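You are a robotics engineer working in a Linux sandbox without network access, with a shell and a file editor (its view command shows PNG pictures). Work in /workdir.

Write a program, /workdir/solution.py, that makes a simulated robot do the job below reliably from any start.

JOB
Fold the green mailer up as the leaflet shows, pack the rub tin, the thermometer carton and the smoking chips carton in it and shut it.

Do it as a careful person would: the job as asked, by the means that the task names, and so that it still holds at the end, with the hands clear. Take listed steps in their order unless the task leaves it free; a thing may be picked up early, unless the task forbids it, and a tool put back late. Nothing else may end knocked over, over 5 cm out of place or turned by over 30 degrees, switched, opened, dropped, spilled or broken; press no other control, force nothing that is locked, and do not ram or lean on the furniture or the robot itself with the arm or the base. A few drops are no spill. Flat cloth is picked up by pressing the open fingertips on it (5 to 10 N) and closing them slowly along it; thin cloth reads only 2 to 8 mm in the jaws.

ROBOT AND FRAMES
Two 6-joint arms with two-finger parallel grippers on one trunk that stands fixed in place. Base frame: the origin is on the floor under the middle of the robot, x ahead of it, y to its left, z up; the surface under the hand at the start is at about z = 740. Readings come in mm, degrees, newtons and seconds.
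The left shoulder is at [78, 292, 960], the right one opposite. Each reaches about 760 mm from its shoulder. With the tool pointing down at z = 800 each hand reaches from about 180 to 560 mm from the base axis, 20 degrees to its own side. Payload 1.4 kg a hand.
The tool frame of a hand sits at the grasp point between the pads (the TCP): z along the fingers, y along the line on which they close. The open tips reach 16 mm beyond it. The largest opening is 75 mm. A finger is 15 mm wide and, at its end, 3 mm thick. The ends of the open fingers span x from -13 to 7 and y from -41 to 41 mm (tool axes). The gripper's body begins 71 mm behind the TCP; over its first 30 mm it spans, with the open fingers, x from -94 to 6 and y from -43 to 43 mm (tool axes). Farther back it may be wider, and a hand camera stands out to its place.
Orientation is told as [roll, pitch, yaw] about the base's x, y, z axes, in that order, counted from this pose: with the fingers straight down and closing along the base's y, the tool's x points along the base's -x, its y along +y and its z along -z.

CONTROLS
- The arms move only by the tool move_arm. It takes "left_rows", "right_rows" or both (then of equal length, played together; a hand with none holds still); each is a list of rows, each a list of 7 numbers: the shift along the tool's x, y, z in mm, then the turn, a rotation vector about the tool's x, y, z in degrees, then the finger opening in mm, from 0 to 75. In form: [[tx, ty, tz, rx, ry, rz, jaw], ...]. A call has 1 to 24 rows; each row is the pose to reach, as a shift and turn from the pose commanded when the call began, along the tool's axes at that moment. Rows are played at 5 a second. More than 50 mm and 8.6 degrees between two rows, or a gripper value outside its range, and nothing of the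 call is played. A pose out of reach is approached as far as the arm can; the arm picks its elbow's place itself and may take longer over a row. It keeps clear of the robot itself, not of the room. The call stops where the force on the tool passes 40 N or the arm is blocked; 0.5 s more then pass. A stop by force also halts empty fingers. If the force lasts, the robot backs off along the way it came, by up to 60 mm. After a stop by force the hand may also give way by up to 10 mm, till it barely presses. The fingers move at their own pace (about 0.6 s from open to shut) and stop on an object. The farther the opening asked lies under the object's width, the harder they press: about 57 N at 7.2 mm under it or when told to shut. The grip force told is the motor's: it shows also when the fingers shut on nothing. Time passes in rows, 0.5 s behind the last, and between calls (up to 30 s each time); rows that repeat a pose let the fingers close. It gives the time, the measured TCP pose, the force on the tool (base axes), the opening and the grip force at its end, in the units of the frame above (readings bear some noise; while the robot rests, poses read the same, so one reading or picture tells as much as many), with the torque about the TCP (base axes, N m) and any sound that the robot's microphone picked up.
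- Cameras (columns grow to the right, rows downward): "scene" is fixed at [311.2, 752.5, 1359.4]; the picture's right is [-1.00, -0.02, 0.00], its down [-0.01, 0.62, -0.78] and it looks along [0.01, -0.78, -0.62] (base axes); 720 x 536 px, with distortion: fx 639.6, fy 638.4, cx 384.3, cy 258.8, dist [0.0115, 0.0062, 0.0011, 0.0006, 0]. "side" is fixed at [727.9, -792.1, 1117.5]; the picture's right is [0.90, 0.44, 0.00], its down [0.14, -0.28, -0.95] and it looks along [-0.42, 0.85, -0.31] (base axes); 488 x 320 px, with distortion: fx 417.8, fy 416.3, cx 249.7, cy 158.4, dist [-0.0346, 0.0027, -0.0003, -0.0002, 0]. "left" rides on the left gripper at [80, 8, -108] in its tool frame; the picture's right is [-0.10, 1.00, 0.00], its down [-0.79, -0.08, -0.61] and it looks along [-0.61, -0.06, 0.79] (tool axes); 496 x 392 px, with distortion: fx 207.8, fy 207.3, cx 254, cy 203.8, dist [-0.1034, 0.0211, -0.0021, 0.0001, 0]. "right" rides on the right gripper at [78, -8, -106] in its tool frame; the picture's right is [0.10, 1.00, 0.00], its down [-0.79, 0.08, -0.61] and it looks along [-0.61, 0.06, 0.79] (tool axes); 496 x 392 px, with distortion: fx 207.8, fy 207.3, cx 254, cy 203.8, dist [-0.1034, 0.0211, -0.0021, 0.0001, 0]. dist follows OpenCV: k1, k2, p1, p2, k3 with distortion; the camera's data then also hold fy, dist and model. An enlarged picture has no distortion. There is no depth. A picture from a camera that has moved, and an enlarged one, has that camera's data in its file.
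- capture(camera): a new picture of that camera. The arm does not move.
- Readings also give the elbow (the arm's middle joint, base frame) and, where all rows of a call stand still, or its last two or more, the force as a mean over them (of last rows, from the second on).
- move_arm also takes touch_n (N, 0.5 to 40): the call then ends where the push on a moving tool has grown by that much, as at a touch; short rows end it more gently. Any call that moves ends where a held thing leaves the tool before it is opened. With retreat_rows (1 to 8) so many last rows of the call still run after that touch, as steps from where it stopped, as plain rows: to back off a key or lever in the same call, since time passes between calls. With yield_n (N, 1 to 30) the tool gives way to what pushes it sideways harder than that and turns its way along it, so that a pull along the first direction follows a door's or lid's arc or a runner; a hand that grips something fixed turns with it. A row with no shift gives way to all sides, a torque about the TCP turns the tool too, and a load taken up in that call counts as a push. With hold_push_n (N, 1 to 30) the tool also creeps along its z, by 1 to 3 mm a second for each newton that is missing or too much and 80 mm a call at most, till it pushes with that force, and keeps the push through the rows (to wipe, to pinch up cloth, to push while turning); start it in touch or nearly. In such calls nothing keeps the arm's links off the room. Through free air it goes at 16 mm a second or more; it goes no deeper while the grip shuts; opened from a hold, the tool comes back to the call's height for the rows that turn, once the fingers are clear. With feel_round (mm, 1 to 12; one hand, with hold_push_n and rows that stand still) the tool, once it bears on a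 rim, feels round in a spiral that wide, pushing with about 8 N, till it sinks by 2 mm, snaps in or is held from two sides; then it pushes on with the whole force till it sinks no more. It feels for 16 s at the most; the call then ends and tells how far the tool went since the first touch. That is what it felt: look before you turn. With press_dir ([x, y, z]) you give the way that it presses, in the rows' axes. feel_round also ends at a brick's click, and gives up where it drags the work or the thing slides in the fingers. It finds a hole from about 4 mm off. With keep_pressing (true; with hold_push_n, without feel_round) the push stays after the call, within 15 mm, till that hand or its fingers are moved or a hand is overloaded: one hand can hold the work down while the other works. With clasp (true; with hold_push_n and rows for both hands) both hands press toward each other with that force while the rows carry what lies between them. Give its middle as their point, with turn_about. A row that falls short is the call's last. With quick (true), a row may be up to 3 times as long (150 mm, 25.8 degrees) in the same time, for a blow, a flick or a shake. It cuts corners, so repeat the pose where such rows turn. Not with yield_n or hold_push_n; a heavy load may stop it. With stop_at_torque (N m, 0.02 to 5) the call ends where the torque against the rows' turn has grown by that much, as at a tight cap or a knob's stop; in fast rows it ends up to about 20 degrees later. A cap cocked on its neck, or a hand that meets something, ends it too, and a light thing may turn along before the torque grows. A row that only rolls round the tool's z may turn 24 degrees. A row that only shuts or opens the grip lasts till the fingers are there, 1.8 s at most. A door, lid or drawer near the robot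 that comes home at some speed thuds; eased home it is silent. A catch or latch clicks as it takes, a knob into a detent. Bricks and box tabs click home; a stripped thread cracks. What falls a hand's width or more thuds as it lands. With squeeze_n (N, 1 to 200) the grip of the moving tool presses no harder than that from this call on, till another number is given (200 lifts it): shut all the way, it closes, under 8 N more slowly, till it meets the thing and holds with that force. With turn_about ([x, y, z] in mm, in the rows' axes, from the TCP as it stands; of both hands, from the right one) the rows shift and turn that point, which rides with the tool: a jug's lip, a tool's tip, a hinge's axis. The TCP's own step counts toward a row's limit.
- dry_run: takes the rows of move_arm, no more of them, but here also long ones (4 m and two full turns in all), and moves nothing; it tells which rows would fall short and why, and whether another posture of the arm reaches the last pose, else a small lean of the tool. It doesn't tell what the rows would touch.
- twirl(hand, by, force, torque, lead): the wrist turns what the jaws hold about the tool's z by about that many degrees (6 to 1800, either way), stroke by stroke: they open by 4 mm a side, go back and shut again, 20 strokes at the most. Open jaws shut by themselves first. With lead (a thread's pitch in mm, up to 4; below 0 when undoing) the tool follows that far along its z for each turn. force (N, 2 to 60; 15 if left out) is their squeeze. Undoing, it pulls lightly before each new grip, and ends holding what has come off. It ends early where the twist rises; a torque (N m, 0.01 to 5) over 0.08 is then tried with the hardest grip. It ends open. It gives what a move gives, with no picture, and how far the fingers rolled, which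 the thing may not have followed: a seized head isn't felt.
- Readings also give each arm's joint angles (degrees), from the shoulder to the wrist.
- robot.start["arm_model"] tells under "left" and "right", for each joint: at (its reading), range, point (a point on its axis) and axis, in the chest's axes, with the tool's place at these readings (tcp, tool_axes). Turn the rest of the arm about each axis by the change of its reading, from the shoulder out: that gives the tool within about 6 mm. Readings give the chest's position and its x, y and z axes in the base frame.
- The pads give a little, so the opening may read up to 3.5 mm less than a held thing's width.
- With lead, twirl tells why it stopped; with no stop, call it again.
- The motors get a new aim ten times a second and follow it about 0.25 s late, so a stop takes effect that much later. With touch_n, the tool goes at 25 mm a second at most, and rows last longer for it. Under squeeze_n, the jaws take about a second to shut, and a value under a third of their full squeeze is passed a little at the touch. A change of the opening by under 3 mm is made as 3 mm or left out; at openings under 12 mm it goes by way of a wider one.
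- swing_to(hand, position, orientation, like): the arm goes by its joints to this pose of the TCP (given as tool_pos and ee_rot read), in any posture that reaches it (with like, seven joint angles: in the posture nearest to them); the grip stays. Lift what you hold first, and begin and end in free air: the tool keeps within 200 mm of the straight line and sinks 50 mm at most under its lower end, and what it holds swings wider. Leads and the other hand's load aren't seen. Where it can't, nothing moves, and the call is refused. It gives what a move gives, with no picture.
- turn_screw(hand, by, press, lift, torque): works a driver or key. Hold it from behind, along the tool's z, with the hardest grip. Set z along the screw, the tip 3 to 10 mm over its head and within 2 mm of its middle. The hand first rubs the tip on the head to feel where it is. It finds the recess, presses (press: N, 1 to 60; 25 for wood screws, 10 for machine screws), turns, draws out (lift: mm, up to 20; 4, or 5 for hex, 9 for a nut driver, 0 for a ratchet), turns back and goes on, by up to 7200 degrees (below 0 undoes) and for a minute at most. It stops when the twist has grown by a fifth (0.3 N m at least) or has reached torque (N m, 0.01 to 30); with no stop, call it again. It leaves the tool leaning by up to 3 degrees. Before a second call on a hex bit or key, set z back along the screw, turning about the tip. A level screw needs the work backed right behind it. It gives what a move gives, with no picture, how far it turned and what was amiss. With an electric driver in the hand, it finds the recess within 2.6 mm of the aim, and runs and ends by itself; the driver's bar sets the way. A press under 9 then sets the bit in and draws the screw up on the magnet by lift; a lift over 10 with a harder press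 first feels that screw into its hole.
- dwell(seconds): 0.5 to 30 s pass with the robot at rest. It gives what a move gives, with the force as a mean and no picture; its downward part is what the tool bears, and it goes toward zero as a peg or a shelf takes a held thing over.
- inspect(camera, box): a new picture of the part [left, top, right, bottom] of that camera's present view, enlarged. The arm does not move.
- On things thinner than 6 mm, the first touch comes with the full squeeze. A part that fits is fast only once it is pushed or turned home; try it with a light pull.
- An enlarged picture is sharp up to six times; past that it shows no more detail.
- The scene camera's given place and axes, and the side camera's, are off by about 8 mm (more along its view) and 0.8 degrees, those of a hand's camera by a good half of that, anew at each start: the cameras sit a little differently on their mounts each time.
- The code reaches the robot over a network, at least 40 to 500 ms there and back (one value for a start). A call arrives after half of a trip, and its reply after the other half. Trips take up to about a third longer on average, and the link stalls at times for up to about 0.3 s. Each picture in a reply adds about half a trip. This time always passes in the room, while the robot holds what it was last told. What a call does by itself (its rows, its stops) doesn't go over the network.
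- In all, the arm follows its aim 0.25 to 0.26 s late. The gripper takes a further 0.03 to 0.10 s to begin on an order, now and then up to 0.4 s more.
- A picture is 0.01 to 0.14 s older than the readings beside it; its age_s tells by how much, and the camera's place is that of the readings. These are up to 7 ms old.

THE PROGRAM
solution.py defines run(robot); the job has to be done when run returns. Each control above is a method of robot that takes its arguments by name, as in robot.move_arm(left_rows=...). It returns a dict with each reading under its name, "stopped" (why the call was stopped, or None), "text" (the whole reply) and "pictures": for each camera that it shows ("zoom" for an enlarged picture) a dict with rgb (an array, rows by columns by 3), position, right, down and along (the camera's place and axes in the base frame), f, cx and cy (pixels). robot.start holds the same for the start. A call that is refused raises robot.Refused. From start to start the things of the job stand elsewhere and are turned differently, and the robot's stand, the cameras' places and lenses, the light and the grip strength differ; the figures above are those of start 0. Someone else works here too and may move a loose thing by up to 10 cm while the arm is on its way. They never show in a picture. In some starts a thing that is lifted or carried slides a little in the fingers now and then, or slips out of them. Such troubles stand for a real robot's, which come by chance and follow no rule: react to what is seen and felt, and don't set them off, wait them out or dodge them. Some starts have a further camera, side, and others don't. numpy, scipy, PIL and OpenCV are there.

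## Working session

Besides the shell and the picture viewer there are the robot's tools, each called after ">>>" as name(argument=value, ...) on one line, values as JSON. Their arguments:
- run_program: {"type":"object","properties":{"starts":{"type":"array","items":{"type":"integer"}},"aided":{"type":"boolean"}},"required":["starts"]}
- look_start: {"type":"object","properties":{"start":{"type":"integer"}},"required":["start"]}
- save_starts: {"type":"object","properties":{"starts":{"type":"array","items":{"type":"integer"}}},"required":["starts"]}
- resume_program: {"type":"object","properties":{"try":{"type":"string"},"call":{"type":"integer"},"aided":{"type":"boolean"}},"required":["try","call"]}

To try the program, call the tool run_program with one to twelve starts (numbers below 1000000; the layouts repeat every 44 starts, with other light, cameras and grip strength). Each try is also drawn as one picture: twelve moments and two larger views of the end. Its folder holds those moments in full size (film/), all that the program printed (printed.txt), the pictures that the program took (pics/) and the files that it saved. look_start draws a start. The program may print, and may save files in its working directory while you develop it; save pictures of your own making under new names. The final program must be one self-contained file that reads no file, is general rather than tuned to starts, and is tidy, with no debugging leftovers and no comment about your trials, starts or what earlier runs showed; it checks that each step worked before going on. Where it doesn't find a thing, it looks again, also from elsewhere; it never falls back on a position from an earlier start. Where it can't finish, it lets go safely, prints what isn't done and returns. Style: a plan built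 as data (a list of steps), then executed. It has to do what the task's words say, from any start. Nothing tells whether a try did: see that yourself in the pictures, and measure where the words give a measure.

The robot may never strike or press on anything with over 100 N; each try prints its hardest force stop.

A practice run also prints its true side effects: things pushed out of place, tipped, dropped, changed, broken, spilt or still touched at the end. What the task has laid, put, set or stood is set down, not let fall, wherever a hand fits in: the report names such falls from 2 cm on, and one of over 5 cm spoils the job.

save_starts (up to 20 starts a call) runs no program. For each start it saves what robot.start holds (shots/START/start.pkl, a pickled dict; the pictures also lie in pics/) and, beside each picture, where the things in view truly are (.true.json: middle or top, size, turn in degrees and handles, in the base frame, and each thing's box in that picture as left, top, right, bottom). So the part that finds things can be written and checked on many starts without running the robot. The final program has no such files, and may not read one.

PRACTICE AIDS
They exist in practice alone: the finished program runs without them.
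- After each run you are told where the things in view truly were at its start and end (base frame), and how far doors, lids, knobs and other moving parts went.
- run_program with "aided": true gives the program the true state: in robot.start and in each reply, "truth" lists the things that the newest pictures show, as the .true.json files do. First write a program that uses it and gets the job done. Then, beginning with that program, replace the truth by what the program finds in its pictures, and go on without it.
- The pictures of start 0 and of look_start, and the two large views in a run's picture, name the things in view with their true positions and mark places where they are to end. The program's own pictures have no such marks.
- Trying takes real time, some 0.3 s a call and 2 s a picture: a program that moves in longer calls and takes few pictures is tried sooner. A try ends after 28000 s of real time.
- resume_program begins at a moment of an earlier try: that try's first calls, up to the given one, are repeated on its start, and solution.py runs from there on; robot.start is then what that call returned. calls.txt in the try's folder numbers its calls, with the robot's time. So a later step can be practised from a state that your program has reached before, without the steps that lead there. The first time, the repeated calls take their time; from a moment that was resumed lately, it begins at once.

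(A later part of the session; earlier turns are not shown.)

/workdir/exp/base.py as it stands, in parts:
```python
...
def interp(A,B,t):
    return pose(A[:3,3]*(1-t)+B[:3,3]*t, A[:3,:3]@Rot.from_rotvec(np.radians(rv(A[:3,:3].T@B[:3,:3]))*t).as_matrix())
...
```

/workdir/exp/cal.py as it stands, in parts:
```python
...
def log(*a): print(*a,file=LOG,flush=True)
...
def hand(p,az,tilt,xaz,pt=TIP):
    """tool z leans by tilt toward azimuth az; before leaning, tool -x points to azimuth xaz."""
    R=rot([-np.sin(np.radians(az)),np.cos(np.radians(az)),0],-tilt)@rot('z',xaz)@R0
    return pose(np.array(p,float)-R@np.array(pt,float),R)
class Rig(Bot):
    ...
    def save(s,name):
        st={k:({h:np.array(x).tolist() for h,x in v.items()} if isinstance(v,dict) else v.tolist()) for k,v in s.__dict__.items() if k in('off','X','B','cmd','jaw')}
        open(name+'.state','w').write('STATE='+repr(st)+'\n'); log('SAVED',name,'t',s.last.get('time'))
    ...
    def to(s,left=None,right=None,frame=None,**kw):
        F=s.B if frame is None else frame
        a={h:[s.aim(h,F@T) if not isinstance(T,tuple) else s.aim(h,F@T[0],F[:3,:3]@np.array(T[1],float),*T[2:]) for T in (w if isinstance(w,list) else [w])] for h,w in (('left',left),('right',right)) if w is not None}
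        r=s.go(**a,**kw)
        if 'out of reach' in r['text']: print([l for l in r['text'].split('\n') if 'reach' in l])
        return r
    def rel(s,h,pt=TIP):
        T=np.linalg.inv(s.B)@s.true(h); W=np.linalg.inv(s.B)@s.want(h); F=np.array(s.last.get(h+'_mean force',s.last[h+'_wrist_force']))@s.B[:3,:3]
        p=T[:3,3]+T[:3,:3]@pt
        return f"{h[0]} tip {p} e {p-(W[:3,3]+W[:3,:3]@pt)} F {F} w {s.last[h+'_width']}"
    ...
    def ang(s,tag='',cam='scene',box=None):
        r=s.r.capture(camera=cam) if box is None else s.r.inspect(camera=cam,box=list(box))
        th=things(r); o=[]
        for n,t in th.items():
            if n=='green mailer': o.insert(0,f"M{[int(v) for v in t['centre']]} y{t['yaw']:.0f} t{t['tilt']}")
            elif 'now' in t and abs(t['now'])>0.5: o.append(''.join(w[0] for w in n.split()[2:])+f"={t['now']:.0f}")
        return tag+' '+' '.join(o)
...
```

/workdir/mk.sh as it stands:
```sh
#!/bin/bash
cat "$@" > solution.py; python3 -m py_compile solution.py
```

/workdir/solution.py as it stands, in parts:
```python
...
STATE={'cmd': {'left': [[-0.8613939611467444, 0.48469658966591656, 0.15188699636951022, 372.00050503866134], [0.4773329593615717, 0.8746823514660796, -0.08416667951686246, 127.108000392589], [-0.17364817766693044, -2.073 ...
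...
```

```bash
cd /workdir && cat exp/base.py exp/kin.py exp/vis.py exp/cal.py
```

```text
import numpy as np, pickle, time, cv2
from scipy.spatial.transform import Rotation as Rot
np.set_printoptions(precision=1,suppress=True,linewidth=200)
R0=np.diag([-1.,1,-1])
def pose(p,R):
    T=np.eye(4); T[:3,:3]=R; T[:3,3]=p; return T
def rot(ax,deg):
    v={'x':(1,0,0),'y':(0,1,0),'z':(0,0,1)}[ax] if isinstance(ax,str) else np.array(ax)/np.linalg.norm(ax)
    return Rot.from_rotvec(np.array(v,float)*np.radians(deg)).as_matrix()
def rpy(r,p,y): return rot('z',y)@rot('y',p)@rot('x',r)@R0
def read_pose(r,s): return pose(r[s+'_tool_pos'],rpy(*r[s+'_ee_rot']))
def rv(R): return np.degrees(Rot.from_matrix(R).as_rotvec())
def interp(A,B,t):
    return pose(A[:3,3]*(1-t)+B[:3,3]*t, A[:3,:3]@Rot.from_rotvec(np.radians(rv(A[:3,:3].T@B[:3,:3]))*t).as_matrix())
class Bot:
    def __init__(s,robot):
        s.r=robot; s.last=robot.start; s.log=[]
        s.cmd={h:read_pose(robot.start,h) for h in ('left','right')}
        s.jaw={h:(0 if robot.start[h+'_width']<1 else min(75,robot.start[h+'_width'])) for h in ('left','right')}
    def meas(s,h): return read_pose(s.last,h)
    def rows(s,paths,**kw):
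        n=len(next(iter(paths.values())))
        for i in range(0,n,24):
            a={}
            for h,p in paths.items():
                inv=np.linalg.inv(s.cmd[h])
                a[h+'_rows']=[[*map(float,(inv@T)[:3,3]),*map(float,rv((inv@T)[:3,:3])),float(j)] for T,j in p[i:i+24]]
            s.last=s.r.move_arm(**a,**kw)
            if s.last['stopped']:
                print('STOP',s.last['stopped'])
                for h in paths: s.cmd[h]=s.meas(h); s.jaw[h]=paths[h][i:i+24][-1][1]
                return s.last
            for h,p in paths.items(): s.cmd[h],s.jaw[h]=p[i:i+24][-1]
        return s.last
    def path(s,h,way,step=30,turn=7,jaw=None,n=None):
        out=[]; A=s.cmd[h]; j=s.jaw[h] if jaw is None else jaw
        for B in way:
            k=n or max(1,int(np.ceil(max(np.linalg.norm(A[:3,3]-B[:3,3])/step,np.linalg.norm(rv(A[:3,:3].T@B[:3,:3]))/turn))))
            out+=[(interp(A,B,(i+1)/k),j) for i in range(k)]; A=B
        return out
    def go(s,left=None,right=None,step=30,turn=7,jaw=None,hold=0,**kw):
        ps={h:s.path(h,w if isinstance(w,list) else [w],step,turn,jaw) for h,w in (('left',left),('right',right)) if w is not None}
        n=max(map(len,ps.values()))+hold
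        for h in ps: ps[h]+= [ps[h][-1]]*(n-len(ps[h]))
        return s.rows(ps,**kw)
    def show(s,h,tag=''):
        M=s.meas(h); C=s.cmd[h]
        print(tag,h,'t',s.last['time'],'pos',M[:3,3],'err',M[:3,3]-C[:3,3],rv(M[:3,:3]@C[:3,:3].T),'F',s.last.get(h+'_mean force',s.last[h+'_wrist_force']),'q',s.last[h+'_joint angles'],'w',s.last[h+'_width'])
    def angles(s,r=None,tag=''):
        r=r or s.last
        th=r.get('truth',[]); th=th['things'] if isinstance(th,dict) else th
        o=[]
        for t in th:
            if t['name']=='green mailer': o.insert(0,f"M{t['centre']} y{t['yaw']} t{t['tilt']}")
            elif 'now' in t and abs(t['now'])>0.5: o.append(f"{t['name'][13:]}={t['now']}")
        print(tag,'; '.join(o))
    def snap(s,cam,tag='',box=None):
        r=s.r.capture(camera=cam) if box is None else s.r.inspect(camera=cam,box=list(box))
        s.angles(r,tag); return r
def strip(r): return {k:v for k,v in r.items() if k not in('pictures',)}
SG={'left':1,'right':-1}
LIM=np.array([[-148,173],[-88,118],[2,175],[-88,88],[2,178],[-118,118]],float)
def chain(h):
    s=SG[h]
    pts=np.array([[60,300*s,919],[80,300*s,960],[80,300*s,1224],[325,300*s,1284],[325,300*s,1210],[325,300*s,1210]],float)
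    axs=np.array([[0,0,-s],[0,1,0],[0,1,0],[0,1,0],[s,0,0],[0,0,s]],float)
    return pts,axs
Q0=np.array([0,0,90,0,90,0.]); Q0[3]=90
def rotm(a,deg):
    t=np.radians(deg); K=np.array([[0,-a[2],a[1]],[a[2],0,-a[0]],[-a[1],a[0],0]])
    return np.eye(3)+np.sin(t)*K+(1-np.cos(t))*K@K
def fk(h,q,frames=False):
    pts,axs=chain(h); T=np.eye(4); F=[]
    for p,a,d in zip(pts,axs,np.array(q)-Q0):
        F.append((T[:3,:3]@p+T[:3,3],T[:3,:3]@a))
        R=rotm(a,d); T=T@pose(p-R@p,R)
    T=T@pose([281,300*SG[h],1043.7],R0)
    return (T,F) if frames else T
def ik(h,T):
    s=SG[h]; R=T[:3,:3]; W=T[:3,3]+R@np.array([-44,0,-166.3])
    v=W[:2]-[60,300*s]; az=np.arctan2(v[1],v[0]); u=np.array([np.cos(az),np.sin(az),0]); n=np.array([-u[1],u[0],0])
    z=R[:,2]; d=np.array([z@u,z[2]]); d/=np.linalg.norm(d)
    J=np.array([np.hypot(*v)-20,W[2]-960])-74*d
    L1,L2=264,np.hypot(245,60); D=np.linalg.norm(J)
    c=(L1*L1+D*D-L2*L2)/(2*L1*D)
    if abs(c)>1: return None
    a1=np.arctan2(J[1],J[0])+np.arccos(c); E=L1*np.array([np.cos(a1),np.sin(a1)])
    a2=np.arctan2(*(J-E)[::-1])-np.arctan2(60,245)
    q2=90-np.degrees(a1); q3=90-np.degrees(a2)-q2
    q4=np.degrees(a2)-np.degrees(np.arctan2(d[1],d[0])); q4=(q4+180)%360-180
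    q5=90+s*np.degrees(np.arcsin(z@n))
    q=np.array([-s*np.degrees(az),q2,q3,q4,q5,0.])
    Rr=fk(h,q)[:3,:3].T@R
    q[5]=-s*np.degrees(np.arctan2(Rr[1,0],Rr[0,0]))
    return q
def margin(h,T):
    q=ik(h,T)
    return -99 if q is None else float(min((q-LIM[:,0]).min(),(LIM[:,1]-q).min()))
def joints(r,h): return np.array(r[h+'_joint angles'])[[0,1,3,4,5,6]]
from scipy.optimize import least_squares
from scipy.spatial import cKDTree
from scipy import ndimage as ndi
HALF=[(0,-112.6),(4,-113.4),(7.4,-115.6),(9.7,-119),(10.5,-123),(91,-123),(91,-121.3),(112.6,-119.6),(137.5,-105.5),(137.5,-59),(133.8,-55.1),(133.8,-53),(165.4,-53),(165.4,-49.2),(240.5,-45.9),(240.5,45.9),(165.4,49.2),(165.4,53),(133.8,53),(133.8,55.1),(137.5,59),(137.5,105.5),(112.6,119.6),(91,121.3),(91,123.7),(82.8,123.7),(82.8,125.4),(96.7,128.4),(110.4,134.8),(127.8,148.7),(144.2,168.8),(144.2,194.8),(83,217),(83,223.7),(77.8,223.7),(77.2,268.4),(75.7,276),(71.4,282.7),(65,287),(57.3,288.6),(0,288.6)]
OUT=np.array(HALF+[(-x,y) for x,y in HALF[-2:0:-1]],float)
def dense(poly,step):
    P=[];N=[]
    for a,b in zip(poly,np.roll(poly,-1,0)):
        L=np.linalg.norm(b-a); k=max(1,int(round(L/step))); t=(b-a)/L
        for i in range(k): P.append(a+(b-a)*(i+.5)/k); N.append([t[1],-t[0]])
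    return np.array(P),np.array(N)
def camK(p):
    return np.array([[p['f'],0,p['cx']],[0,p.get('fy',p['f']),p['cy']],[0,0,1.]]), np.array(p.get('dist',np.zeros(5)),float)
def camT(p):
    u,_,vt=np.linalg.svd(np.stack([p['right'],p['down'],p['along']],1)); return pose(p['position'],u@vt)
def project(p,T,P):
    K,d=camK(p); Q=(np.asarray(P,float).reshape(-1,3)-T[:3,3])@T[:3,:3]
    z=np.maximum(Q[:,2],1); x,y=Q[:,0]/z,Q[:,1]/z; r2=np.minimum(x*x+y*y,4)
    k=1+d[0]*r2+d[1]*r2*r2+d[4]*r2**3
    xd=x*k+2*d[2]*x*y+d[3]*(r2+2*x*x); yd=y*k+d[2]*(r2+2*y*y)+2*d[3]*x*y
    return np.stack([K[0,0]*xd+K[0,2],K[1,1]*yd+K[1,2]],1)
def rays(p,uv):
    K,d=camK(p)
    x=cv2.undistortPointsIter(np.asarray(uv,float).reshape(-1,1,2),K,d,None,None,(3,30,1e-9)).reshape(-1,2)
    return np.c_[x,np.ones(len(x))]
def greenness(rgb):
    f=cv2.GaussianBlur(rgb.astype(np.float32),(0,0),0.7)
    return (f[...,1]-0.75*f[...,0]-0.25*f[...,2])/(f.sum(2)/3+20)
def twist(x): return pose(x[:3],Rot.from_rotvec(np.radians(x[3:6])).as_matrix())
def edge_points(p):
    g=greenness(p['rgb']); m=(g>0.2).astype(np.uint8)
    cs,_=cv2.findContours(m,cv2.RETR_EXTERNAL,cv2.CHAIN_APPROX_NONE)
    cs=[c[:,0] for c in cs if cv2.contourArea(c)>1500]
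    if not cs: return np.zeros((0,2)),np.zeros((0,2))
    uv=np.vstack(cs).astype(float); H,W=m.shape
    uv=uv[(uv[:,0]>3)&(uv[:,1]>3)&(uv[:,0]<W-4)&(uv[:,1]<H-4)]
    sm=cv2.GaussianBlur(m.astype(np.float32),(0,0),2); gy,gx=np.gradient(sm)
    at=lambda im,q: ndi.map_coordinates(im,[q[...,1],q[...,0]],order=1,mode='nearest')
    n=-np.stack([at(gx,uv),at(gy,uv)],1); n/=np.linalg.norm(n,axis=1,keepdims=True)+1e-9
    f=p['rgb'].astype(np.float32); lin=f[...,1]-0.75*f[...,0]-0.25*f[...,2]; lum=f.mean(2)
    ts=np.arange(-3,3.01,.5); q=uv[:,None]+ts[None,:,None]*n[:,None]
    pr=at(lin,q); hi=pr[:,:2].mean(1); lo=pr[:,-2:].mean(1)
    fr=np.clip((pr-lo[:,None])/np.maximum(hi-lo,1)[:,None],0,1)
    off=-3.25+0.5*fr.sum(1)
    ok=(at(lum,uv+5*n)>0.62*at(lum,uv-4*n))&(hi-lo>6)
    return (uv+off[:,None]*n)[ok],n[ok]
OP,ON=dense(OUT,1.0); OT=cKDTree(OP)
def fit_cam(p,T0,scales=(40,20,8,3,1.2,0.7)):
    uv,n=edge_points(p); d=rays(p,uv); d2=rays(p,uv+n); T=T0.copy()
    def hit(T,d):
        w=d@T[:3,:3].T; t=(3-T[2,3])/np.minimum(w[:,2],-1e-3); return T[:2,3]+w[:,:2]*t[:,None],t
    for s in scales:
        for it in range(4):
            P,t=hit(T,d); nn=hit(T,d2)[0]-P
            tg=np.c_[-n[:,1],n[:,0]]; tt=hit(T,rays(p,uv+tg))[0]-P; nrm=np.c_[tt[:,1],-tt[:,0]]; nrm*=np.sign((nrm*nn).sum(1))[:,None]; nrm/=np.linalg.norm(nrm,axis=1,keepdims=True)+1e-9
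            dd,ii=cKDTree(np.c_[OP,ON*s]).query(np.c_[P,nrm*s])
            mmpx=np.maximum(np.abs((nn*nrm).sum(1)),1e-3)
            ok=(t<700)&((nrm*ON[ii]).sum(1)>0.6)&(np.linalg.norm(P-OP[ii],axis=1)<3*s*np.maximum(mmpx,1)+1)
            if ok.sum()<30: return T,0,None
            def res(x):
                Q,_=hit(T@twist(x),d[ok]); return ((Q-OP[ii[ok]])*ON[ii[ok]]).sum(1)/mmpx[ok]
            r0=res(np.zeros(6)); J=np.stack([(res(np.eye(6)[k]*1e-3)-r0)/1e-3 for k in range(6)],1)
            w=1/(1+(r0/s)**2); A=J.T@(J*w[:,None]); 
            x=-np.linalg.solve(A+np.diag([1,1,1,9,9,9])*s*s*0.02,J.T@(w*r0)); T=T@twist(x)
    inl=np.abs(r0)<1.0
    return T,int(inl.sum()),dict(A=A,rms=float(np.std(r0[inl])),n=len(uv),uv=uv,P=hit(T,d[ok])[0],ii=ii[ok],r=r0,mmpx=mmpx[ok])
LOG=open('log.txt','a')
def log(*a): print(*a,file=LOG,flush=True)
TIP=np.array([0.5,0,16.])
def things(r):
    th=r.get('truth',[]); th=th['things'] if isinstance(th,dict) else th
    return {t['name']:t for t in th}
def tips_px(p,X,g):
    out=[]
    for sy in (-1,1):
        u=project(p,X,[6,38.5*sy,16])[0]
        x0,y0=int(u[0])-25,int(u[1])-25
        w=cv2.resize(g[y0:y0+65,x0:x0+51],None,fx=4,fy=4,interpolation=cv2.INTER_CUBIC)
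        thr=0.5*(np.percentile(w[-60:],10)+np.percentile(w[:60],50))
        lab,n=ndi.label(w<thr); ids,c=np.unique(lab[-1][lab[-1]>0],return_counts=True)
        m=lab==ids[c.argmax()]; ys,xs=np.nonzero(m); t=ys.min()
        out.append([x0+(xs[ys<t+6].mean()+.5)/4-.5,y0+t/4-.5])
    return np.array(out)
def hand(p,az,tilt,xaz,pt=TIP):
    """tool z leans by tilt toward azimuth az; before leaning, tool -x points to azimuth xaz."""
    R=rot([-np.sin(np.radians(az)),np.cos(np.radians(az)),0],-tilt)@rot('z',xaz)@R0
    return pose(np.array(p,float)-R@np.array(pt,float),R)
class Rig(Bot):
    def __init__(s,robot,state=None):
        super().__init__(robot); s.off={h:np.zeros(6) for h in SG}; s.n=0
        if state: s.__dict__.update({k:(dict((h,np.array(x)) for h,x in v.items()) if isinstance(v,dict) else np.array(v)) for k,v in state.items()}); s.jaw={h:float(v) for h,v in s.jaw.items()}
        else: s.X={h:np.linalg.inv(read_pose(robot.start,h))@camT(robot.start['pictures'][h]) for h in SG}
    def save(s,name):
        st={k:({h:np.array(x).tolist() for h,x in v.items()} if isinstance(v,dict) else v.tolist()) for k,v in s.__dict__.items() if k in('off','X','B','cmd','jaw')}
        open(name+'.state','w').write('STATE='+repr(st)+'\n'); log('SAVED',name,'t',s.last.get('time'))
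    def true(s,h): return fk(h,joints(s.last,h)+s.off[h])
    def aim(s,h,T,F=None,pt=TIP):
        q=ik(h,T)
        if q is None: raise RuntimeError(f'{h} out of reach {T[:3,3]}')
        if F is not None:
            P=T[:3,3]+T[:3,:3]@pt
            q=q+np.degrees(np.array([np.cross(a,P-p)@F/1000 for p,a in fk(h,q,True)[1]])/[75,75,75,12,10,9])
        q=q-s.off[h]
        if (q<LIM[:,0]+1).any() or (q>LIM[:,1]-1).any(): raise RuntimeError(f'{h} limit {T[:3,3]} {q}')
        return fk(h,q)
    def want(s,h): return fk(h,ik(h,s.cmd[h])+s.off[h])
    def to(s,left=None,right=None,frame=None,**kw):
        F=s.B if frame is None else frame
        a={h:[s.aim(h,F@T) if not isinstance(T,tuple) else s.aim(h,F@T[0],F[:3,:3]@np.array(T[1],float),*T[2:]) for T in (w if isinstance(w,list) else [w])] for h,w in (('left',left),('right',right)) if w is not None}
        r=s.go(**a,**kw)
        if 'out of reach' in r['text']: print([l for l in r['text'].split('\n') if 'reach' in l])
        return r
    def rel(s,h,pt=TIP):
        T=np.linalg.inv(s.B)@s.true(h); W=np.linalg.inv(s.B)@s.want(h); F=np.array(s.last.get(h+'_mean force',s.last[h+'_wrist_force']))@s.B[:3,:3]
        p=T[:3,3]+T[:3,:3]@pt
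        return f"{h[0]} tip {p} e {p-(W[:3,3]+W[:3,:3]@pt)} F {F} w {s.last[h+'_width']}"
    def seen(s,h,pt=TIP):
        p=s.r.capture(camera=h)['pictures'][h]
        T,n,info=fit_cam(p,np.linalg.inv(s.B)@s.true(h)@s.X[h],scales=(8,3,1.2,.7)); T=T@np.linalg.inv(s.X[h])
        return T[:3,3]+T[:3,:3]@pt,n
    def ang(s,tag='',cam='scene',box=None):
        r=s.r.capture(camera=cam) if box is None else s.r.inspect(camera=cam,box=list(box))
        th=things(r); o=[]
        for n,t in th.items():
            if n=='green mailer': o.insert(0,f"M{[int(v) for v in t['centre']]} y{t['yaw']:.0f} t{t['tilt']}")
            elif 'now' in t and abs(t['now'])>0.5: o.append(''.join(w[0] for w in n.split()[2:])+f"={t['now']:.0f}")
        return tag+' '+' '.join(o)
    def zoom(s,P,cam='scene',half=110):
        p=s.r.start['pictures'][cam] if 'pictures' in s.r.start and cam in s.r.start['pictures'] else s.pics[cam]
        u=project(p,camT(p),(s.B@np.r_[P,1])[:3])[0]; H,W=p['rgb'].shape[:2]; hh=half*H/W
        x=np.clip(u[0],half,W-half); y=np.clip(u[1],hh,H-hh)
        return [int(x-half),int(y-hh),int(x+half),int(y+hh)]
    def calibrate(s,B0):
        s.B=B0; views=[]; c=B0[:3,3]; gs={h:[] for h in SG}
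        for k,(dx,dy,z,tilt,daz,dr) in enumerate([(20,130,170,15,0,0),(0,100,110,30,-45,-30),(10,90,100,25,45,40),(-10,120,70,10,0,0)]):
            a={}
            for h,sg in SG.items():
                p=np.array([c[0]+dx,c[1]+sg*dy,740+z]); az=np.degrees(np.arctan2(p[1]-300*sg,p[0]-60))
                for extra in range(0,40,3):
                    T=hand(p,az+daz*sg*(1-extra/60),tilt+extra,az+dr*sg)
                    if margin(h,T)>6: break
                a[h]=T
            s.to(**a,frame=np.eye(4),hold=3,step=45,turn=8,jaw=75)
            for h in SG:
                p=s.r.capture(camera=h)['pictures'][h]; q=joints(s.last,h)
                T,n,info=fit_cam(p,np.linalg.inv(B0)@fk(h,q+[0,-2,1,-2,0,0])@s.X[h]); gs[h].append(p['rgb'].astype(np.float32).max(2))
                log('view',h,n,info and info['n'])
                if n>300: views.append((h,q,T))
        tp={h:tips_px(p,s.X[h],np.max(gs[h],0)) for h in SG}
        def res(x):
            B=B0@twist([x[0],x[1],0,0,0,x[2]]); R=[]
            for i,h in enumerate(SG):
                o=x[3+12*i:9+12*i]; m=x[9+12*i:15+12*i]; X=s.X[h]@twist(m)
                R+=[*((o-[0,-2,1,-2,0,0])/[.5,1,1.5,1.5,1,2]),*(m[:3]/4),*(m[3:]/.45)]
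                R+=list(((project(p,X,[[6.3,-39.1,16],[6.3,39.1,16]])-tp[h])/.4).ravel())
                for hh,q,T in views:
                    if hh==h:
                        E=np.linalg.inv(fk(h,q+o))@B@T@np.linalg.inv(X); R+=[*(E[:3,3]/.9),*(rv(E[:3,:3])/.3)]
            return np.array(R)
        f=least_squares(res,np.zeros(27),loss='soft_l1'); x=f.x
        s.B=B0@twist([x[0],x[1],0,0,0,x[2]])
        for i,h in enumerate(SG): s.off[h]=x[3+12*i:9+12*i]; s.X[h]=s.X[h]@twist(x[9+12*i:15+12*i])
        log('cal',x,'rms',np.std(f.fun),np.abs(f.fun).max())
def truthB(r):
    m=things(r)['green mailer']; return pose([*m['centre'][:2],740],rot('z',m['yaw']))
```

```bash
cd /workdir && cat exp/e4.py; echo ------; cat exp/e5.py; echo -----; cat runs/015_start16/log.txt | tail -30; cat shots/16/pics/*scene*.true.json | head -c 3500; ls shots/16/pics
```

```text
def run(robot):
    b=Rig(robot,STATE)
    H=lambda z: hand([-30,0,z],30,25,60)
    b.to(left=H(-15),hold=2); log(b.rel('left'))
    PT=np.array([0.5,-21,16])
    S=lambda x,z,t=35: hand([x,-25,z],180,t,90,PT)
    box=[150,120,330,262]
    for tilt in (35,):
        b.to(right=S(246,15,tilt),jaw=40)
        b.to(right=S(246,2,tilt),hold=3); log(b.rel('right',PT),b.seen('right',PT))
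        b.to(right=S(232,2,tilt),hold=3,step=3); log(b.rel('right',PT),b.ang(cam='right',box=box))
        for x,z in ((232,5),(232,9),(230,14),(226,20),(220,25),(210,30),(200,40)):
            b.to(right=S(x,z,tilt),hold=2,step=3); log(x,z,b.rel('right',PT),b.ang(cam='right',box=box))
    log(b.rel('left'))
------
def run(robot):
    b=Rig(robot,STATE)
    H=lambda z: hand([-45,35,z],10,25,60)
    b.to(left=H(40),jaw=0); b.to(left=H(6),hold=2); b.to(left=(H(8),[0,0,-27]),hold=2,step=8); log(b.rel('left'))
    PT=np.array([0.5,21,16])
    def S(a,r=73,f=0,t=25,dz=0,fz=0):
        c,s=np.cos(np.radians(a)),np.sin(np.radians(a))
        return hand([40,-51.5-r*c,6+dz+r*s],90,t,180,PT),[0,f*c,-f*s-fz],PT
    b.to(right=S(0,80,dz=40),jaw=40)
    b.to(right=S(0,80,fz=1),hold=3); log(b.rel('right',PT),b.seen('right',PT))
    b.to(right=S(0,f=11,fz=2),hold=3,step=6); log(b.rel('right',PT),b.seen('right',PT),b.ang(cam='right'))
    for a in (3,6,10,15,20,30,40,50):
        b.to(right=S(a,f=10),hold=2,step=3); log(a,b.rel('right',PT),b.ang(cam='right'))
    b.to(right=S(45,90),hold=4,step=3); log('free',b.rel('right',PT),b.ang(cam='right'))
    b.last=robot.dwell(seconds=3); log(b.ang(cam='right'))
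    b.save('c')
-----
l tip [-48.6  32.7   2.7] e [57.  60.9 74.7] F [ 0.4 -0.1 28.1] w 0.0
r tip [  41.4 -133.4    6.8] e [ 0.4 -0.2  2.9] F [-0.2 -1.   4.3] w 39.9 (array([  41.7, -133.6,    3.2]), 653)
r tip [ 36.7 -82.   22.1] e [ 2.  -4.3 -2.5] F [ 1.2 -0.9  0.2] w 40.0 (array([ 33.1, -88.5,  18.2]), 651)  M[388, 6, 741] y-90 t0
3 r tip [ 35.5 -80.3  25.7] e [ 1.4 -0.5 -4. ] F [-1.5  0.3 -1.5] w 40.0  M[388, 6, 741] y-90 t0
6 r tip [ 36.2 -81.3  29. ] e [ 1.6 -0.8 -3. ] F [-0.4  0.6 -1.2] w 40.0  M[388, 6, 741] y-90 t0
10 r tip [ 37.8 -82.   33.2] e [ 2.4 -0.5 -1.9] F [ 1.5 -0.5 -1.1] w 40.0  M[388, 6, 741] y-90 t0
15 r tip [ 37.7 -83.1  36.5] e [ 1.4 -0.8 -2.2] F [-1.2  0.5 -1.1] w 40.0  M[388, 6, 741] y-90 t0
20 r tip [ 38.8 -83.8  40.2] e [ 1.6 -0.7 -1.8] F [-1.4 -0.4 -1.4] w 40.0  M[388, 6, 741] y-90 t0
30 r tip [ 40.5 -84.7  45.1] e [ 1.5 -1.  -2.6] F [-1.2 -0.3 -1.4] w 40.0  M[388, 6, 741] y-90 t0
40 r tip [ 42.7 -85.1  48.8] e [ 1.9 -1.7 -3.2] F [ 0.4 -0.5 -1.8] w 40.0  M[388, 6, 741] y-90 t0
50 r tip [ 43.5 -84.2  52.3] e [ 0.9 -1.8 -2.6] F [-0.8 -0.2 -1.7] w 40.0  M[388, 6, 741] y-90 t0
free r tip [  41.5 -114.4   66.5] e [ 1.5  0.7 -3.2] F [-0.7  0.5 -1.1] w 40.0  M[388, 6, 741] y-90 t0
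 M[388, 6, 741] y-90 t0
SAVED c t 44.5
{"time_s": 0.0, "things": [{"name": "green mailer", "centre": [384.0, 6.0, 741.0], "size": [186.0, 103.0, 3.0], "yaw": -92.0, "tilt": 0, "foot_top_z": [740.0, 743.0], "box": [276, 268, 348, 346]}, {"name": "rub tin", "centre": [377.0, 312.0, 748.0], "size": [95.0, 56.0, 16.0], "yaw": 58.0, "tilt": 0, "foot_top_z": [740.0, 756.0], "box": [287, 188, 336, 221]}, {"name": "green mailer inside", "top": [388.0, 6.0, 743.0], "size": [142.0, 76.0], "yaw": -92.0}, {"name": "thermometer carton", "centre": [599.0, -280.0, 748.0], "size": [125.0, 42.0, 16.0], "yaw": 98.0, "tilt": 0, "foot_top_z": [740.0, 756.0], "box": [459, 395, 529, 492]}, {"name": "smoking chips carton", "centre": [612.0, 310.0, 748.0], "size": [105.0, 54.0, 16.0], "yaw": -140.0, "tilt": 0, "foot_top_z": [740.0, 756.0], "box": [402, 184, 457, 218]}, {"name": "green mailer left wall top", "centre": [391.0, 174.0, 741.0], "moves": "turns", "axis": [1.0, -0.04, 0.0], "pivot": [391.0, 171.0, 741.0], "now": -0.0, "shut_open": [90.0, 0.0], "box": [292, 243, 347, 246]}, {"name": "green mailer left outer wall", "centre": [389.0, 135.0, 741.0], "moves": "turns", "axis": [1.0, -0.04, 0.0], "pivot": [388.0, 100.0, 741.0], "now": -0.0, "shut_open": [90.0, 0.0], "box": [287, 245, 348, 270]}, {"name": "green mailer left inner wall", "centre": [393.0, 212.0, 741.0], "handles": [[394.0, 239.0, 741.0]], "moves": "turns", "axis": [1.0, -0.04, 0.0], "pivot": [391.0, 177.0, 741.0], "now": -0.0, "shut_open": [90.0, 0.0], "box": [292, 223, 347, 244]}, {"name": "green mailer left front ear", "centre": [303.0, 123.0, 741.0], "handles": [[308.0, 139.0, 741.0]], "moves": "turns", "axis": [1.0, -0.04, 0.0], "pivot": [300.0, 100.0, 741.0], "now": -0.0, "shut_open": [90.0, 0.0], "box": [246, 255, 287, 272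]}, {"name": "green mailer right front ear", "centre": [294.0, -103.0, 741.0], "handles": [[297.0, -119.0, 741.0]], "moves": "turns", "axis": [-1.0, 0.04, 0.0], "pivot": [293.0, -80.0, 741.0], "now": -0.0, "shut_open": [90.0, 0.0], "box": [227, 344, 274, 370]}, {"name": "green mailer left back ear", "centre": [474.0, 116.0, 741.0], "handles": [[471.0, 132.0, 741.0]], "moves": "turns", "axis": [1.0, -0.04, 0.0], "pivot": [476.0, 93.0, 741.0], "now": 0.0, "shut_open": [90.0, 0.0], "box": [350, 253, 389, 269]}, {"name": "green mailer front wall", "centre": [297.0, 10.0, 741.0], "moves": "turns", "axis": [0.04, 1.0, 0.0], "pivot": [333.0, 9.0, 741.0], "now": 0.0, "shut_open": [90.0, 0.0], "box": [227, 271, 287, 347]}, {"name": "green mailer right outer wall", "centre": [379.0, -122.0, 741.0], "moves": "turns", "axis": [-1.0, 0.04, 0.0], "pivot": [380.0, -87.0, 741.0], "now": -0.0, "shut_open": [90.0, 0.0], "box": [270, 343, 348, 383]}, {"name": "green mailer right wall top", "centre": [377.0, -161.0, 741.0], "moves": "turns", "axis": [-1.0, 0.04, 0.0], "pivot": [377.0, -158.0, 741.0], "now": -0.0, "shut_open": [90.0, 0.0], "box": [273, 379, 346, 385]}, {"name": "green mailer back wall", "centre": [471.0, 3.0, 741.0], "moves": "turns", "axis": [-0.04, -1.0, 0.0], "pivot": [436.0, 4.0, 741.0], "now": -0.0, "shut_open": [90.0, 0.0], "box": [348, 268, 397, 343]}, {"name": "green mailer right inner wall", "centre": [376.0, -199.0, 741.0], "handles": [[374.0, -227.0, 741.0]], "moves": "turns", "axis": [-1.0, 0.04, 0.0], "pivot": [377.0, -164.0, 741.0], "now": -0.0, "shut_open": [90.0, 0.0], "box": [270, 383, 346, 429]}]}000_left.json
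000_left.png
000_left.true.json
000_right.json
000_right.png
000_right.true.json
000_scene.json
000_scene.png
000_scene.true.json
000_side.json
000_side.png
000_side.true.json
```

View /workdir/start0/pics/000_scene.png

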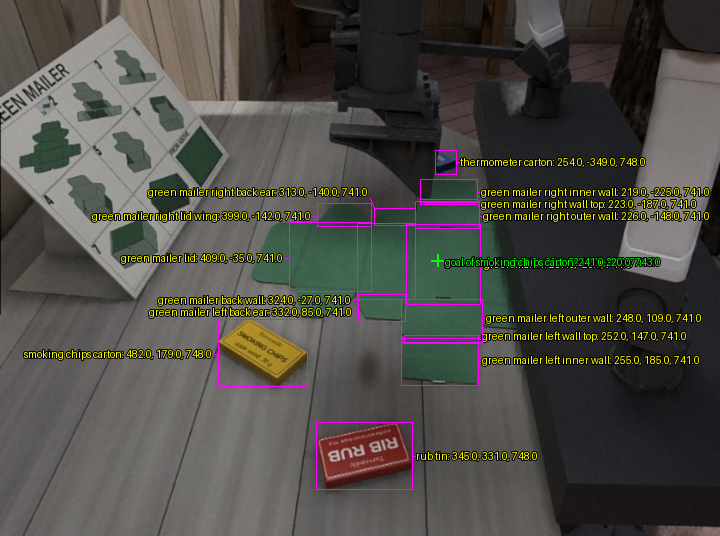

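```bash
cd /workdir && cat runs/009_start16/log.txt; echo; cat runs/014_start16/log.txt; ls runs/009_start16 runs/009_start16/pics; tail -5 runs/009_start16/calls.txt | cut -c1-200
```

```text
l tip [-29.9   2.9   9.5] e [ 0.1  2.9 24.5] F [-3.8 -2.8 14.4] w 0.0
r tip [248.6 -23.6   3.9] e [2.6 1.4 1.9] F [0.9 0.2 1.2] w 40.0 (array([250.5, -22.4,   4.4]), 554)
r tip [240.1 -22.9   3.3] e [8.1 2.1 1.3] F [4.2 1.7 1.8] w 40.0  M[384, 6, 741] y-92 t0
232 5 r tip [240.1 -23.1   3. ] e [ 8.1  1.9 -2. ] F [3.6 1.9 0.2] w 40.0  M[384, 6, 741] y-92 t0
232 9 r tip [240.3 -23.2   4.5] e [ 8.3  1.8 -4.5] F [ 3.2  2.1 -1.4] w 40.2  M[385, 6, 741] y-92 t0
230 14 r tip [240.  -23.2   9.5] e [10.   1.8 -4.5] F [ 3.4  1.8 -1.2] w 40.2  M[385, 6, 741] y-92 t0 riw=1 rwt=1 row=2
226 20 r tip [239.  -22.7  15.6] e [13.   2.3 -4.4] F [ 4.6  1.3 -0.4] w 40.3  M[385, 6, 741] y-92 t0 riw=3 rwt=3 row=2
220 25 r tip [238.3 -22.8  17.9] e [18.3  2.2 -7.1] F [ 6.2  1.6 -1. ] w 40.5  M[385, 6, 741] y-92 t0 riw=4 rwt=4 row=2
210 30 r tip [236.2 -22.9  21. ] e [26.2  2.1 -9. ] F [ 8.8  1.5 -0.5] w 40.6  M[385, 6, 741] y-92 t0 riw=7 rwt=7
200 40 r tip [233.8 -22.8  28.4] e [ 33.8   2.2 -11.6] F [10.6 -0.3  1.4] w 40.7  M[385, 6, 741] y-92 t0 riw=10 rwt=9
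l tip [-29.5   3.1   9.6] e [ 0.5  3.1 24.6] F [-4.2 -3.  14.4] w 0.0

l tip [-45.7  36.3   7.4] e [38.8 41.6 56. ] F [ 0.2  0.3 19.6] w 0.0
r tip [  40.3 -133.3    7. ] e [-0.7 -0.1  3.1] F [-0.7 -0.6  4.4] w 39.9 (array([  41.3, -133.1,    3.3]), 654)
r tip [  41.5 -119.6    7.5] e [  5.3 -21.1  -8.1] F [ 1.4 -5.2  0.4] w 40.3 (array([  38.9, -124.1,    3.3]), 713)  M[386, 6, 741] y-91 t0
5 r tip [  41.4 -119.3   10.7] e [  4.9 -17.3 -10.3] F [-0.5 -3.3 -2.1] w 40.3  M[386, 6, 741] y-91 t0 fw=2
10 r tip [  39.7 -108.3   22.7] e [ 2.7 -6.1 -3.5] F [ 0.  -1.  -1.1] w 40.0  M[386, 6, 741] y-91 t0 fw=1
20 r tip [  39.2 -104.2   32.6] e [ 1.1 -2.9 -3.4] F [-0.2 -0.2 -1.4] w 40.0  M[386, 6, 741] y-91 t0 fw=1
30 r tip [  40.  -101.1   43.2] e [ 0.8 -2.  -1.6] F [-0.3 -0.3 -1.5] w 40.0  M[386, 6, 741] y-91 t0 fw=1
40 r tip [ 42.2 -97.5  49.3] e [ 2.  -2.2 -3. ] F [ 0.  -0.2 -1.6] w 40.0  M[386, 6, 741] y-91 t0 fw=1
50 r tip [ 42.8 -92.   55.8] e [ 1.6 -1.6 -2.5] F [-0.8 -0.2 -1.6] w 40.0  M[386, 6, 741] y-91 t0 fw=1
free r tip [  40.9 -113.7   68.1] e [ 0.9  1.5 -1.6] F [-1.8  1.2 -0.9] w 40.0  M[386, 6, 741] y-91 t0 fw=1
 M[386, 6, 741] y-91 t0 fw=1
SAVED c t 40.9
runs/009_start16:
calls.txt
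film
film.png
log.txt
pics
printed.txt
solution.py

runs/009_start16/pics:
041_right.json
041_right.png
043_zoom.json
043_zoom.png
045_zoom.json
045_zoom.png
048_zoom.json
048_zoom.png
050_zoom.json
050_zoom.png
052_zoom.json
052_zoom.png
054_zoom.json
054_zoom.png
057_zoom.json
057_zoom.png
059_zoom.json
059_zoom.png
46 46.1 s inspect
47 47.9 s move_arm
48 48.0 s inspect
49 50.0 s move_arm
50 50.1 s inspect
```

```bash
cd /workdir && cat > exp/e7.py <<'E'
def run(robot):
    b=Rig(robot,STATE)
    H=lambda z: hand([-30,0,z],30,25,60)
    b.to(left=H(-15),hold=2); log(b.rel('left'))
    PT=np.array([0.5,-21,16])
    S=lambda x,z,t=35: hand([x,-25,z],180,t,90,PT)
    box=[150,120,330,262]
    b.to(right=S(246,15),jaw=40)
    b.to(right=S(246,2),hold=3)
    b.to(right=S(232,2),hold=3,step=3)
    b.to(right=[S(x,z) for x,z in ((232,5),(232,9),(230,14),(226,20),(220,25),(210,30),(200,40))],hold=2,step=2); log(b.rel('right',PT),b.ang(cam='right'))
    for x,z in ((195,50),(190,60),(183,68),(175,74),(165,78),(155,80)):
        b.to(right=S(x,z),hold=2,step=3); log(x,z,b.rel('right',PT),b.ang(cam='right'))
    b.to(right=S(200,110),hold=3,step=8); log('free',b.rel('right',PT),b.ang(cam='right'),b.ang())
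    b.last=robot.dwell(seconds=5); log(b.ang(cam='right'))
    b.save('c')
E
./mk.sh exp/base.py exp/kin.py exp/vis.py exp/cal.py runs/008_start16/b.state exp/e7.py
```

```text
(no output)
```

>>> resume_program(try="008_start16", call=30, aided=true)

```text
start 16: the program ran to its end; ended at 66 s after 24 calls; force stops 0; side effects: gift mailer is still touched; picture: runs/016_start16/film.png
truly, at the start (base frame, mm): green mailer middle [384.0, 6.0, 741.0], turned -92.0 degrees; rub tin middle [377.0, 312.0, 748.0], turned 58.0 degrees; green mailer inside top [388.0, 6.0, 743.0], turned -92.0 degrees; thermometer carton middle [599.0, -280.0, 748.0], turned 98.0 degrees; smoking chips carton middle [612.0, 310.0, 748.0], turned -140.0 degrees; green mailer left wall top middle [391.0, 174.0, 741.0], turned to -0.0 degrees (shut 90.0, open 0.0); green mailer left outer wall middle [389.0, 135.0, 741.0], turned to -0.0 degrees (shut 90.0, open 0.0); green mailer left inner wall middle [393.0, 212.0, 741.0], turned to -0.0 degrees (shut 90.0, open 0.0); green mailer left front ear middle [303.0, 123.0, 741.0], turned to -0.0 degrees (shut 90.0, open 0.0); green mailer right front ear middle [294.0, -103.0, 741.0], turned to -0.0 degrees (shut 90.0, open 0.0); green mailer left back ear middle [474.0, 116.0, 741.0], turned to 0.0 degrees (shut 90.0, open 0.0); green mailer front wall middle [297.0, 10.0, 741.0], turned to 0.0 degrees (shut 90.0, open 0.0); green mailer right outer wall middle [379.0, -122.0, 741.0], turned to -0.0 degrees (shut 90.0, open 0.0); green mailer right wall top middle [377.0, -161.0, 741.0], turned to -0.0 degrees (shut 90.0, open 0.0); green mailer back wall middle [471.0, 3.0, 741.0], turned to -0.0 degrees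 (shut 90.0, open 0.0); green mailer right inner wall middle [376.0, -199.0, 741.0], turned to -0.0 degrees (shut 90.0, open 0.0)
truly, at the end (base frame, mm): green mailer middle [385.0, 6.0, 741.0], turned -92.0 degrees; rub tin middle [377.0, 312.0, 748.0], turned 58.0 degrees; green mailer inside top [389.0, 6.0, 743.0], turned -92.0 degrees; thermometer carton middle [599.0, -280.0, 748.0], turned 98.0 degrees; smoking chips carton middle [612.0, 310.0, 748.0], turned -140.0 degrees; green mailer left outer wall middle [390.0, 135.0, 742.0], turned to 0.0 degrees (shut 90.0, open 0.0); green mailer back wall middle [472.0, 2.0, 741.0], turned to 0.0 degrees (shut 90.0, open 0.0); green mailer front wall middle [298.0, 10.0, 742.0], turned to 0.0 degrees (shut 90.0, open 0.0); green mailer right inner wall middle [376.0, -190.0, 766.0], turned to 44.0 degrees (shut 90.0, open 0.0); green mailer left back ear middle [475.0, 115.0, 742.0], turned to 0.0 degrees (shut 90.0, open 0.0); green mailer left front ear middle [304.0, 122.0, 742.0], turned to 0.0 degrees (shut 90.0, open 0.0); green mailer left wall top middle [392.0, 174.0, 742.0], turned to -0.0 degrees (shut 90.0, open 0.0); green mailer right wall top middle [377.0, -162.0, 742.0], turned to -0.4 degrees (shut 90.0, open 0.0); green mailer right outer wall middle [379.0, -123.0, 742.0], turned to 0.2 degrees (shut 90.0, open 0.0); green mailer right front ear middle [294.0, -103.0, 742.0], turned to 0.0 degrees (shut 90.0, open 0.0); green mailer left inner wall middle [393.0, 212.0, 742.0], turned to -0.0 degrees (shut 90.0, open 0.0)
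truly, parts that move: green mailer left wall top turns from 90 (shut) to 0 (open) degrees: -0 at the start, -0 to -0 on the way, -0 at the end; green mailer left outer wall turns from 90 (shut) to 0 (open) degrees: -0 at the start, -0 to -0 on the way, 0 at the end; green mailer left inner wall turns from 90 (shut) to 0 (open) degrees: -0 at the start, -0 to -0 on the way, -0 at the end; green mailer left front ear turns from 90 (shut) to 0 (open) degrees: -0 at the start, -0 to -0 on the way, 0 at the end; green mailer right front ear turns from 90 (shut) to 0 (open) degrees: -0 at the start, -0 to -0 on the way, 0 at the end; green mailer left back ear turns from 90 (shut) to 0 (open) degrees: 0 at the start, 0 to 0 on the way, 0 at the end; green mailer front wall turns from 90 (shut) to 0 (open) degrees: 0 at the start, 0 to 0 on the way, 0 at the end; green mailer right outer wall turns from 90 (shut) to 0 (open) degrees: -0 at the start, -0 to 2.5 on the way, 0.2 at the end
```

```bash
cd /workdir && d=$(ls -d runs/* | tail -1); echo $d; cat $d/log.txt
```

```text
runs/016_start16
l tip [-29.9   2.9   9.5] e [ 0.1  2.9 24.5] F [-3.8 -2.8 14.5] w 0.0
r tip [233.4 -23.3  28.6] e [ 33.4   1.7 -11.4] F [ 9.3 -0.1  1. ] w 40.7  M[384, 6, 741] y-92 t0 riw=10 rwt=10
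195 50 r tip [228.4 -22.9  40.6] e [33.4  2.1 -9.4] F [ 9.2 -0.4  2.3] w 40.6  M[384, 6, 741] y-92 t0 riw=17 rwt=14
190 60 r tip [217.7 -23.6  53.6] e [27.7  1.4 -6.4] F [ 7.6 -0.2  3.4] w 40.5  M[385, 6, 741] y-92 t0 riw=33 rwt=12
183 68 r tip [193.2 -23.5  69.6] e [10.2  1.5  1.6] F [ 2.9 -0.4  1.9] w 40.0  M[385, 6, 741] y-92 t0 riw=59 rwt=12
175 74 r tip [181.7 -23.2  73.1] e [ 6.7  1.8 -0.9] F [2.3 1.1 1.5] w 40.0  M[385, 6, 741] y-92 t0 riw=71 rwt=10
165 78 r tip [170.  -22.8  74.8] e [ 5.   2.2 -3.2] F [1.4 1.  0.3] w 40.0  M[385, 6, 741] y-92 t0 riw=80 rwt=10
155 80 r tip [159.7 -23.6  77. ] e [ 4.7  1.4 -3. ] F [ 1.6  0.6 -0. ] w 40.0  M[385, 6, 741] y-92 t0 riw=86 rwt=10 row=2
free r tip [200.1 -28.2 106.9] e [ 0.1 -3.2 -3.1] F [-0.5 -0.5 -1. ] w 40.0  M[385, 6, 741] y-92 t0 riw=44  M[385, 6, 741] y-92 t0 riw=44
 M[385, 6, 741] y-92 t0 riw=44
SAVED c t 65.7
```

```bash
cd /workdir
tail -3 runs/016_start16/calls.txt; cat > exp/e8.py <<'E'
def run(robot):
    b=Rig(robot,STATE)
    def S(a,r=52,t=20):
        c,s=np.cos(np.radians(a)),np.sin(np.radians(a))
        return hand([171.2+r*c,-15,1.5+r*s],180,t,90)
    b.to(right=hand([262,-15,80],180,40,90),jaw=0)
    b.to(right=hand([255,-15,22],180,50,90))
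    b.to(right=S(30,t=50),hold=1,step=8);log(b.rel('right'),b.ang(cam='right'))
    a0=30
    for a,hold in ((60,2),(85,2),(85,2),(85,20),(110,2),(135,2),(160,2),(178,2)):
        t=lambda a: np.interp(a,[30,90,150],[50,45,10])
        b.to(right=[S(x,t=t(x)) for x in np.linspace(a0,a,6)],hold=hold,step=10); log(a,b.rel('right'),b.ang(cam='right'))
        b.to(right=[S(x,t=t(x)) for x in np.linspace(a,a0,6)],hold=3,step=10); log('   back',b.rel('right'),b.ang(cam='right'))
    b.save('d')
E
./mk.sh exp/base.py exp/kin.py exp/vis.py exp/cal.py runs/016_start16/c.state exp/e8.py
```

```text
52 60.0 s capture
53 65.7 s dwell
54 65.7 s capture
```

>>> resume_program(try="016_start16", call=54, aided=true)

```text
start 16: the program ran to its end; ended at 132 s after 37 calls; force stops 0; side effects: gift mailer is still touched; picture: runs/017_start16/film.png
truly, at the start (base frame, mm): green mailer middle [384.0, 6.0, 741.0], turned -92.0 degrees; rub tin middle [377.0, 312.0, 748.0], turned 58.0 degrees; green mailer inside top [388.0, 6.0, 743.0], turned -92.0 degrees; thermometer carton middle [599.0, -280.0, 748.0], turned 98.0 degrees; smoking chips carton middle [612.0, 310.0, 748.0], turned -140.0 degrees; green mailer left wall top middle [391.0, 174.0, 741.0], turned to -0.0 degrees (shut 90.0, open 0.0); green mailer left outer wall middle [389.0, 135.0, 741.0], turned to -0.0 degrees (shut 90.0, open 0.0); green mailer left inner wall middle [393.0, 212.0, 741.0], turned to -0.0 degrees (shut 90.0, open 0.0); green mailer left front ear middle [303.0, 123.0, 741.0], turned to -0.0 degrees (shut 90.0, open 0.0); green mailer right front ear middle [294.0, -103.0, 741.0], turned to -0.0 degrees (shut 90.0, open 0.0); green mailer left back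 ear middle [474.0, 116.0, 741.0], turned to 0.0 degrees (shut 90.0, open 0.0); green mailer front wall middle [297.0, 10.0, 741.0], turned to 0.0 degrees (shut 90.0, open 0.0); green mailer right outer wall middle [379.0, -122.0, 741.0], turned to -0.0 degrees (shut 90.0, open 0.0); green mailer right wall top middle [377.0, -161.0, 741.0], turned to -0.0 degrees (shut 90.0, open 0.0); green mailer back wall middle [471.0, 3.0, 741.0], turned to -0.0 degrees (shut 90.0, open 0.0); green mailer right inner wall middle [376.0, -199.0, 741.0], turned to -0.0 degrees (shut 90.0, open 0.0)
truly, at the end (base frame, mm): green mailer middle [385.0, 5.0, 741.0], turned -92.0 degrees; rub tin middle [377.0, 312.0, 748.0], turned 58.0 degrees; green mailer inside top [389.0, 5.0, 743.0], turned -92.0 degrees; thermometer carton middle [599.0, -280.0, 748.0], turned 98.0 degrees; smoking chips carton middle [612.0, 310.0, 748.0], turned -140.0 degrees; green mailer right inner wall middle [378.0, -161.0, 777.0], turned to 87.1 degrees (shut 90.0, open 0.0); green mailer right wall top middle [378.0, -162.0, 742.0], turned to 10.2 degrees (shut 90.0, open 0.0); green mailer left outer wall middle [391.0, 134.0, 742.0], turned to 0.0 degrees (shut 90.0, open 0.0); green mailer back wall middle [472.0, 2.0, 741.0], turned to 0.0 degrees (shut 90.0, open 0.0); green mailer front wall middle [298.0, 9.0, 741.0], turned to 0.0 degrees (shut 90.0, open 0.0); green mailer right outer wall middle [379.0, -124.0, 742.0], turned to 0.0 degrees (shut 90.0, open 0.0); green mailer left back ear middle [475.0, 114.0, 742.0], turned to 0.0 degrees (shut 90.0, open 0.0); green mailer left front ear middle [304.0, 122.0, 742.0], turned to 0.0 degrees (shut 90.0, open 0.0); green mailer left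 wall top middle [392.0, 173.0, 742.0], turned to -0.0 degrees (shut 90.0, open 0.0); green mailer right front ear middle [295.0, -104.0, 742.0], turned to 0.0 degrees (shut 90.0, open 0.0); green mailer right back ear middle [466.0, -111.0, 742.0], turned to 0.0 degrees (shut 90.0, open 0.0)
truly, parts that move: green mailer left wall top turns from 90 (shut) to 0 (open) degrees: -0 at the start, -0 to -0 on the way, -0 at the end; green mailer left outer wall turns from 90 (shut) to 0 (open) degrees: -0 at the start, -0 to -0 on the way, 0 at the end; green mailer left inner wall turns from 90 (shut) to 0 (open) degrees: -0 at the start, -0 to -0 on the way, -0 at the end; green mailer left front ear turns from 90 (shut) to 0 (open) degrees: -0 at the start, -0 to -0 on the way, 0 at the end; green mailer right front ear turns from 90 (shut) to 0 (open) degrees: -0 at the start, -0 to -0 on the way, 0 at the end; green mailer left back ear turns from 90 (shut) to 0 (open) degrees: 0 at the start, 0 to 0 on the way, 0 at the end; green mailer front wall turns from 90 (shut) to 0 (open) degrees: 0 at the start, 0 to 0 on the way, 0 at the end; green mailer right outer wall turns from 90 (shut) to 0 (open) degrees: -0 at the start, -0 to 5.7 on the way, 0 at the end
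```

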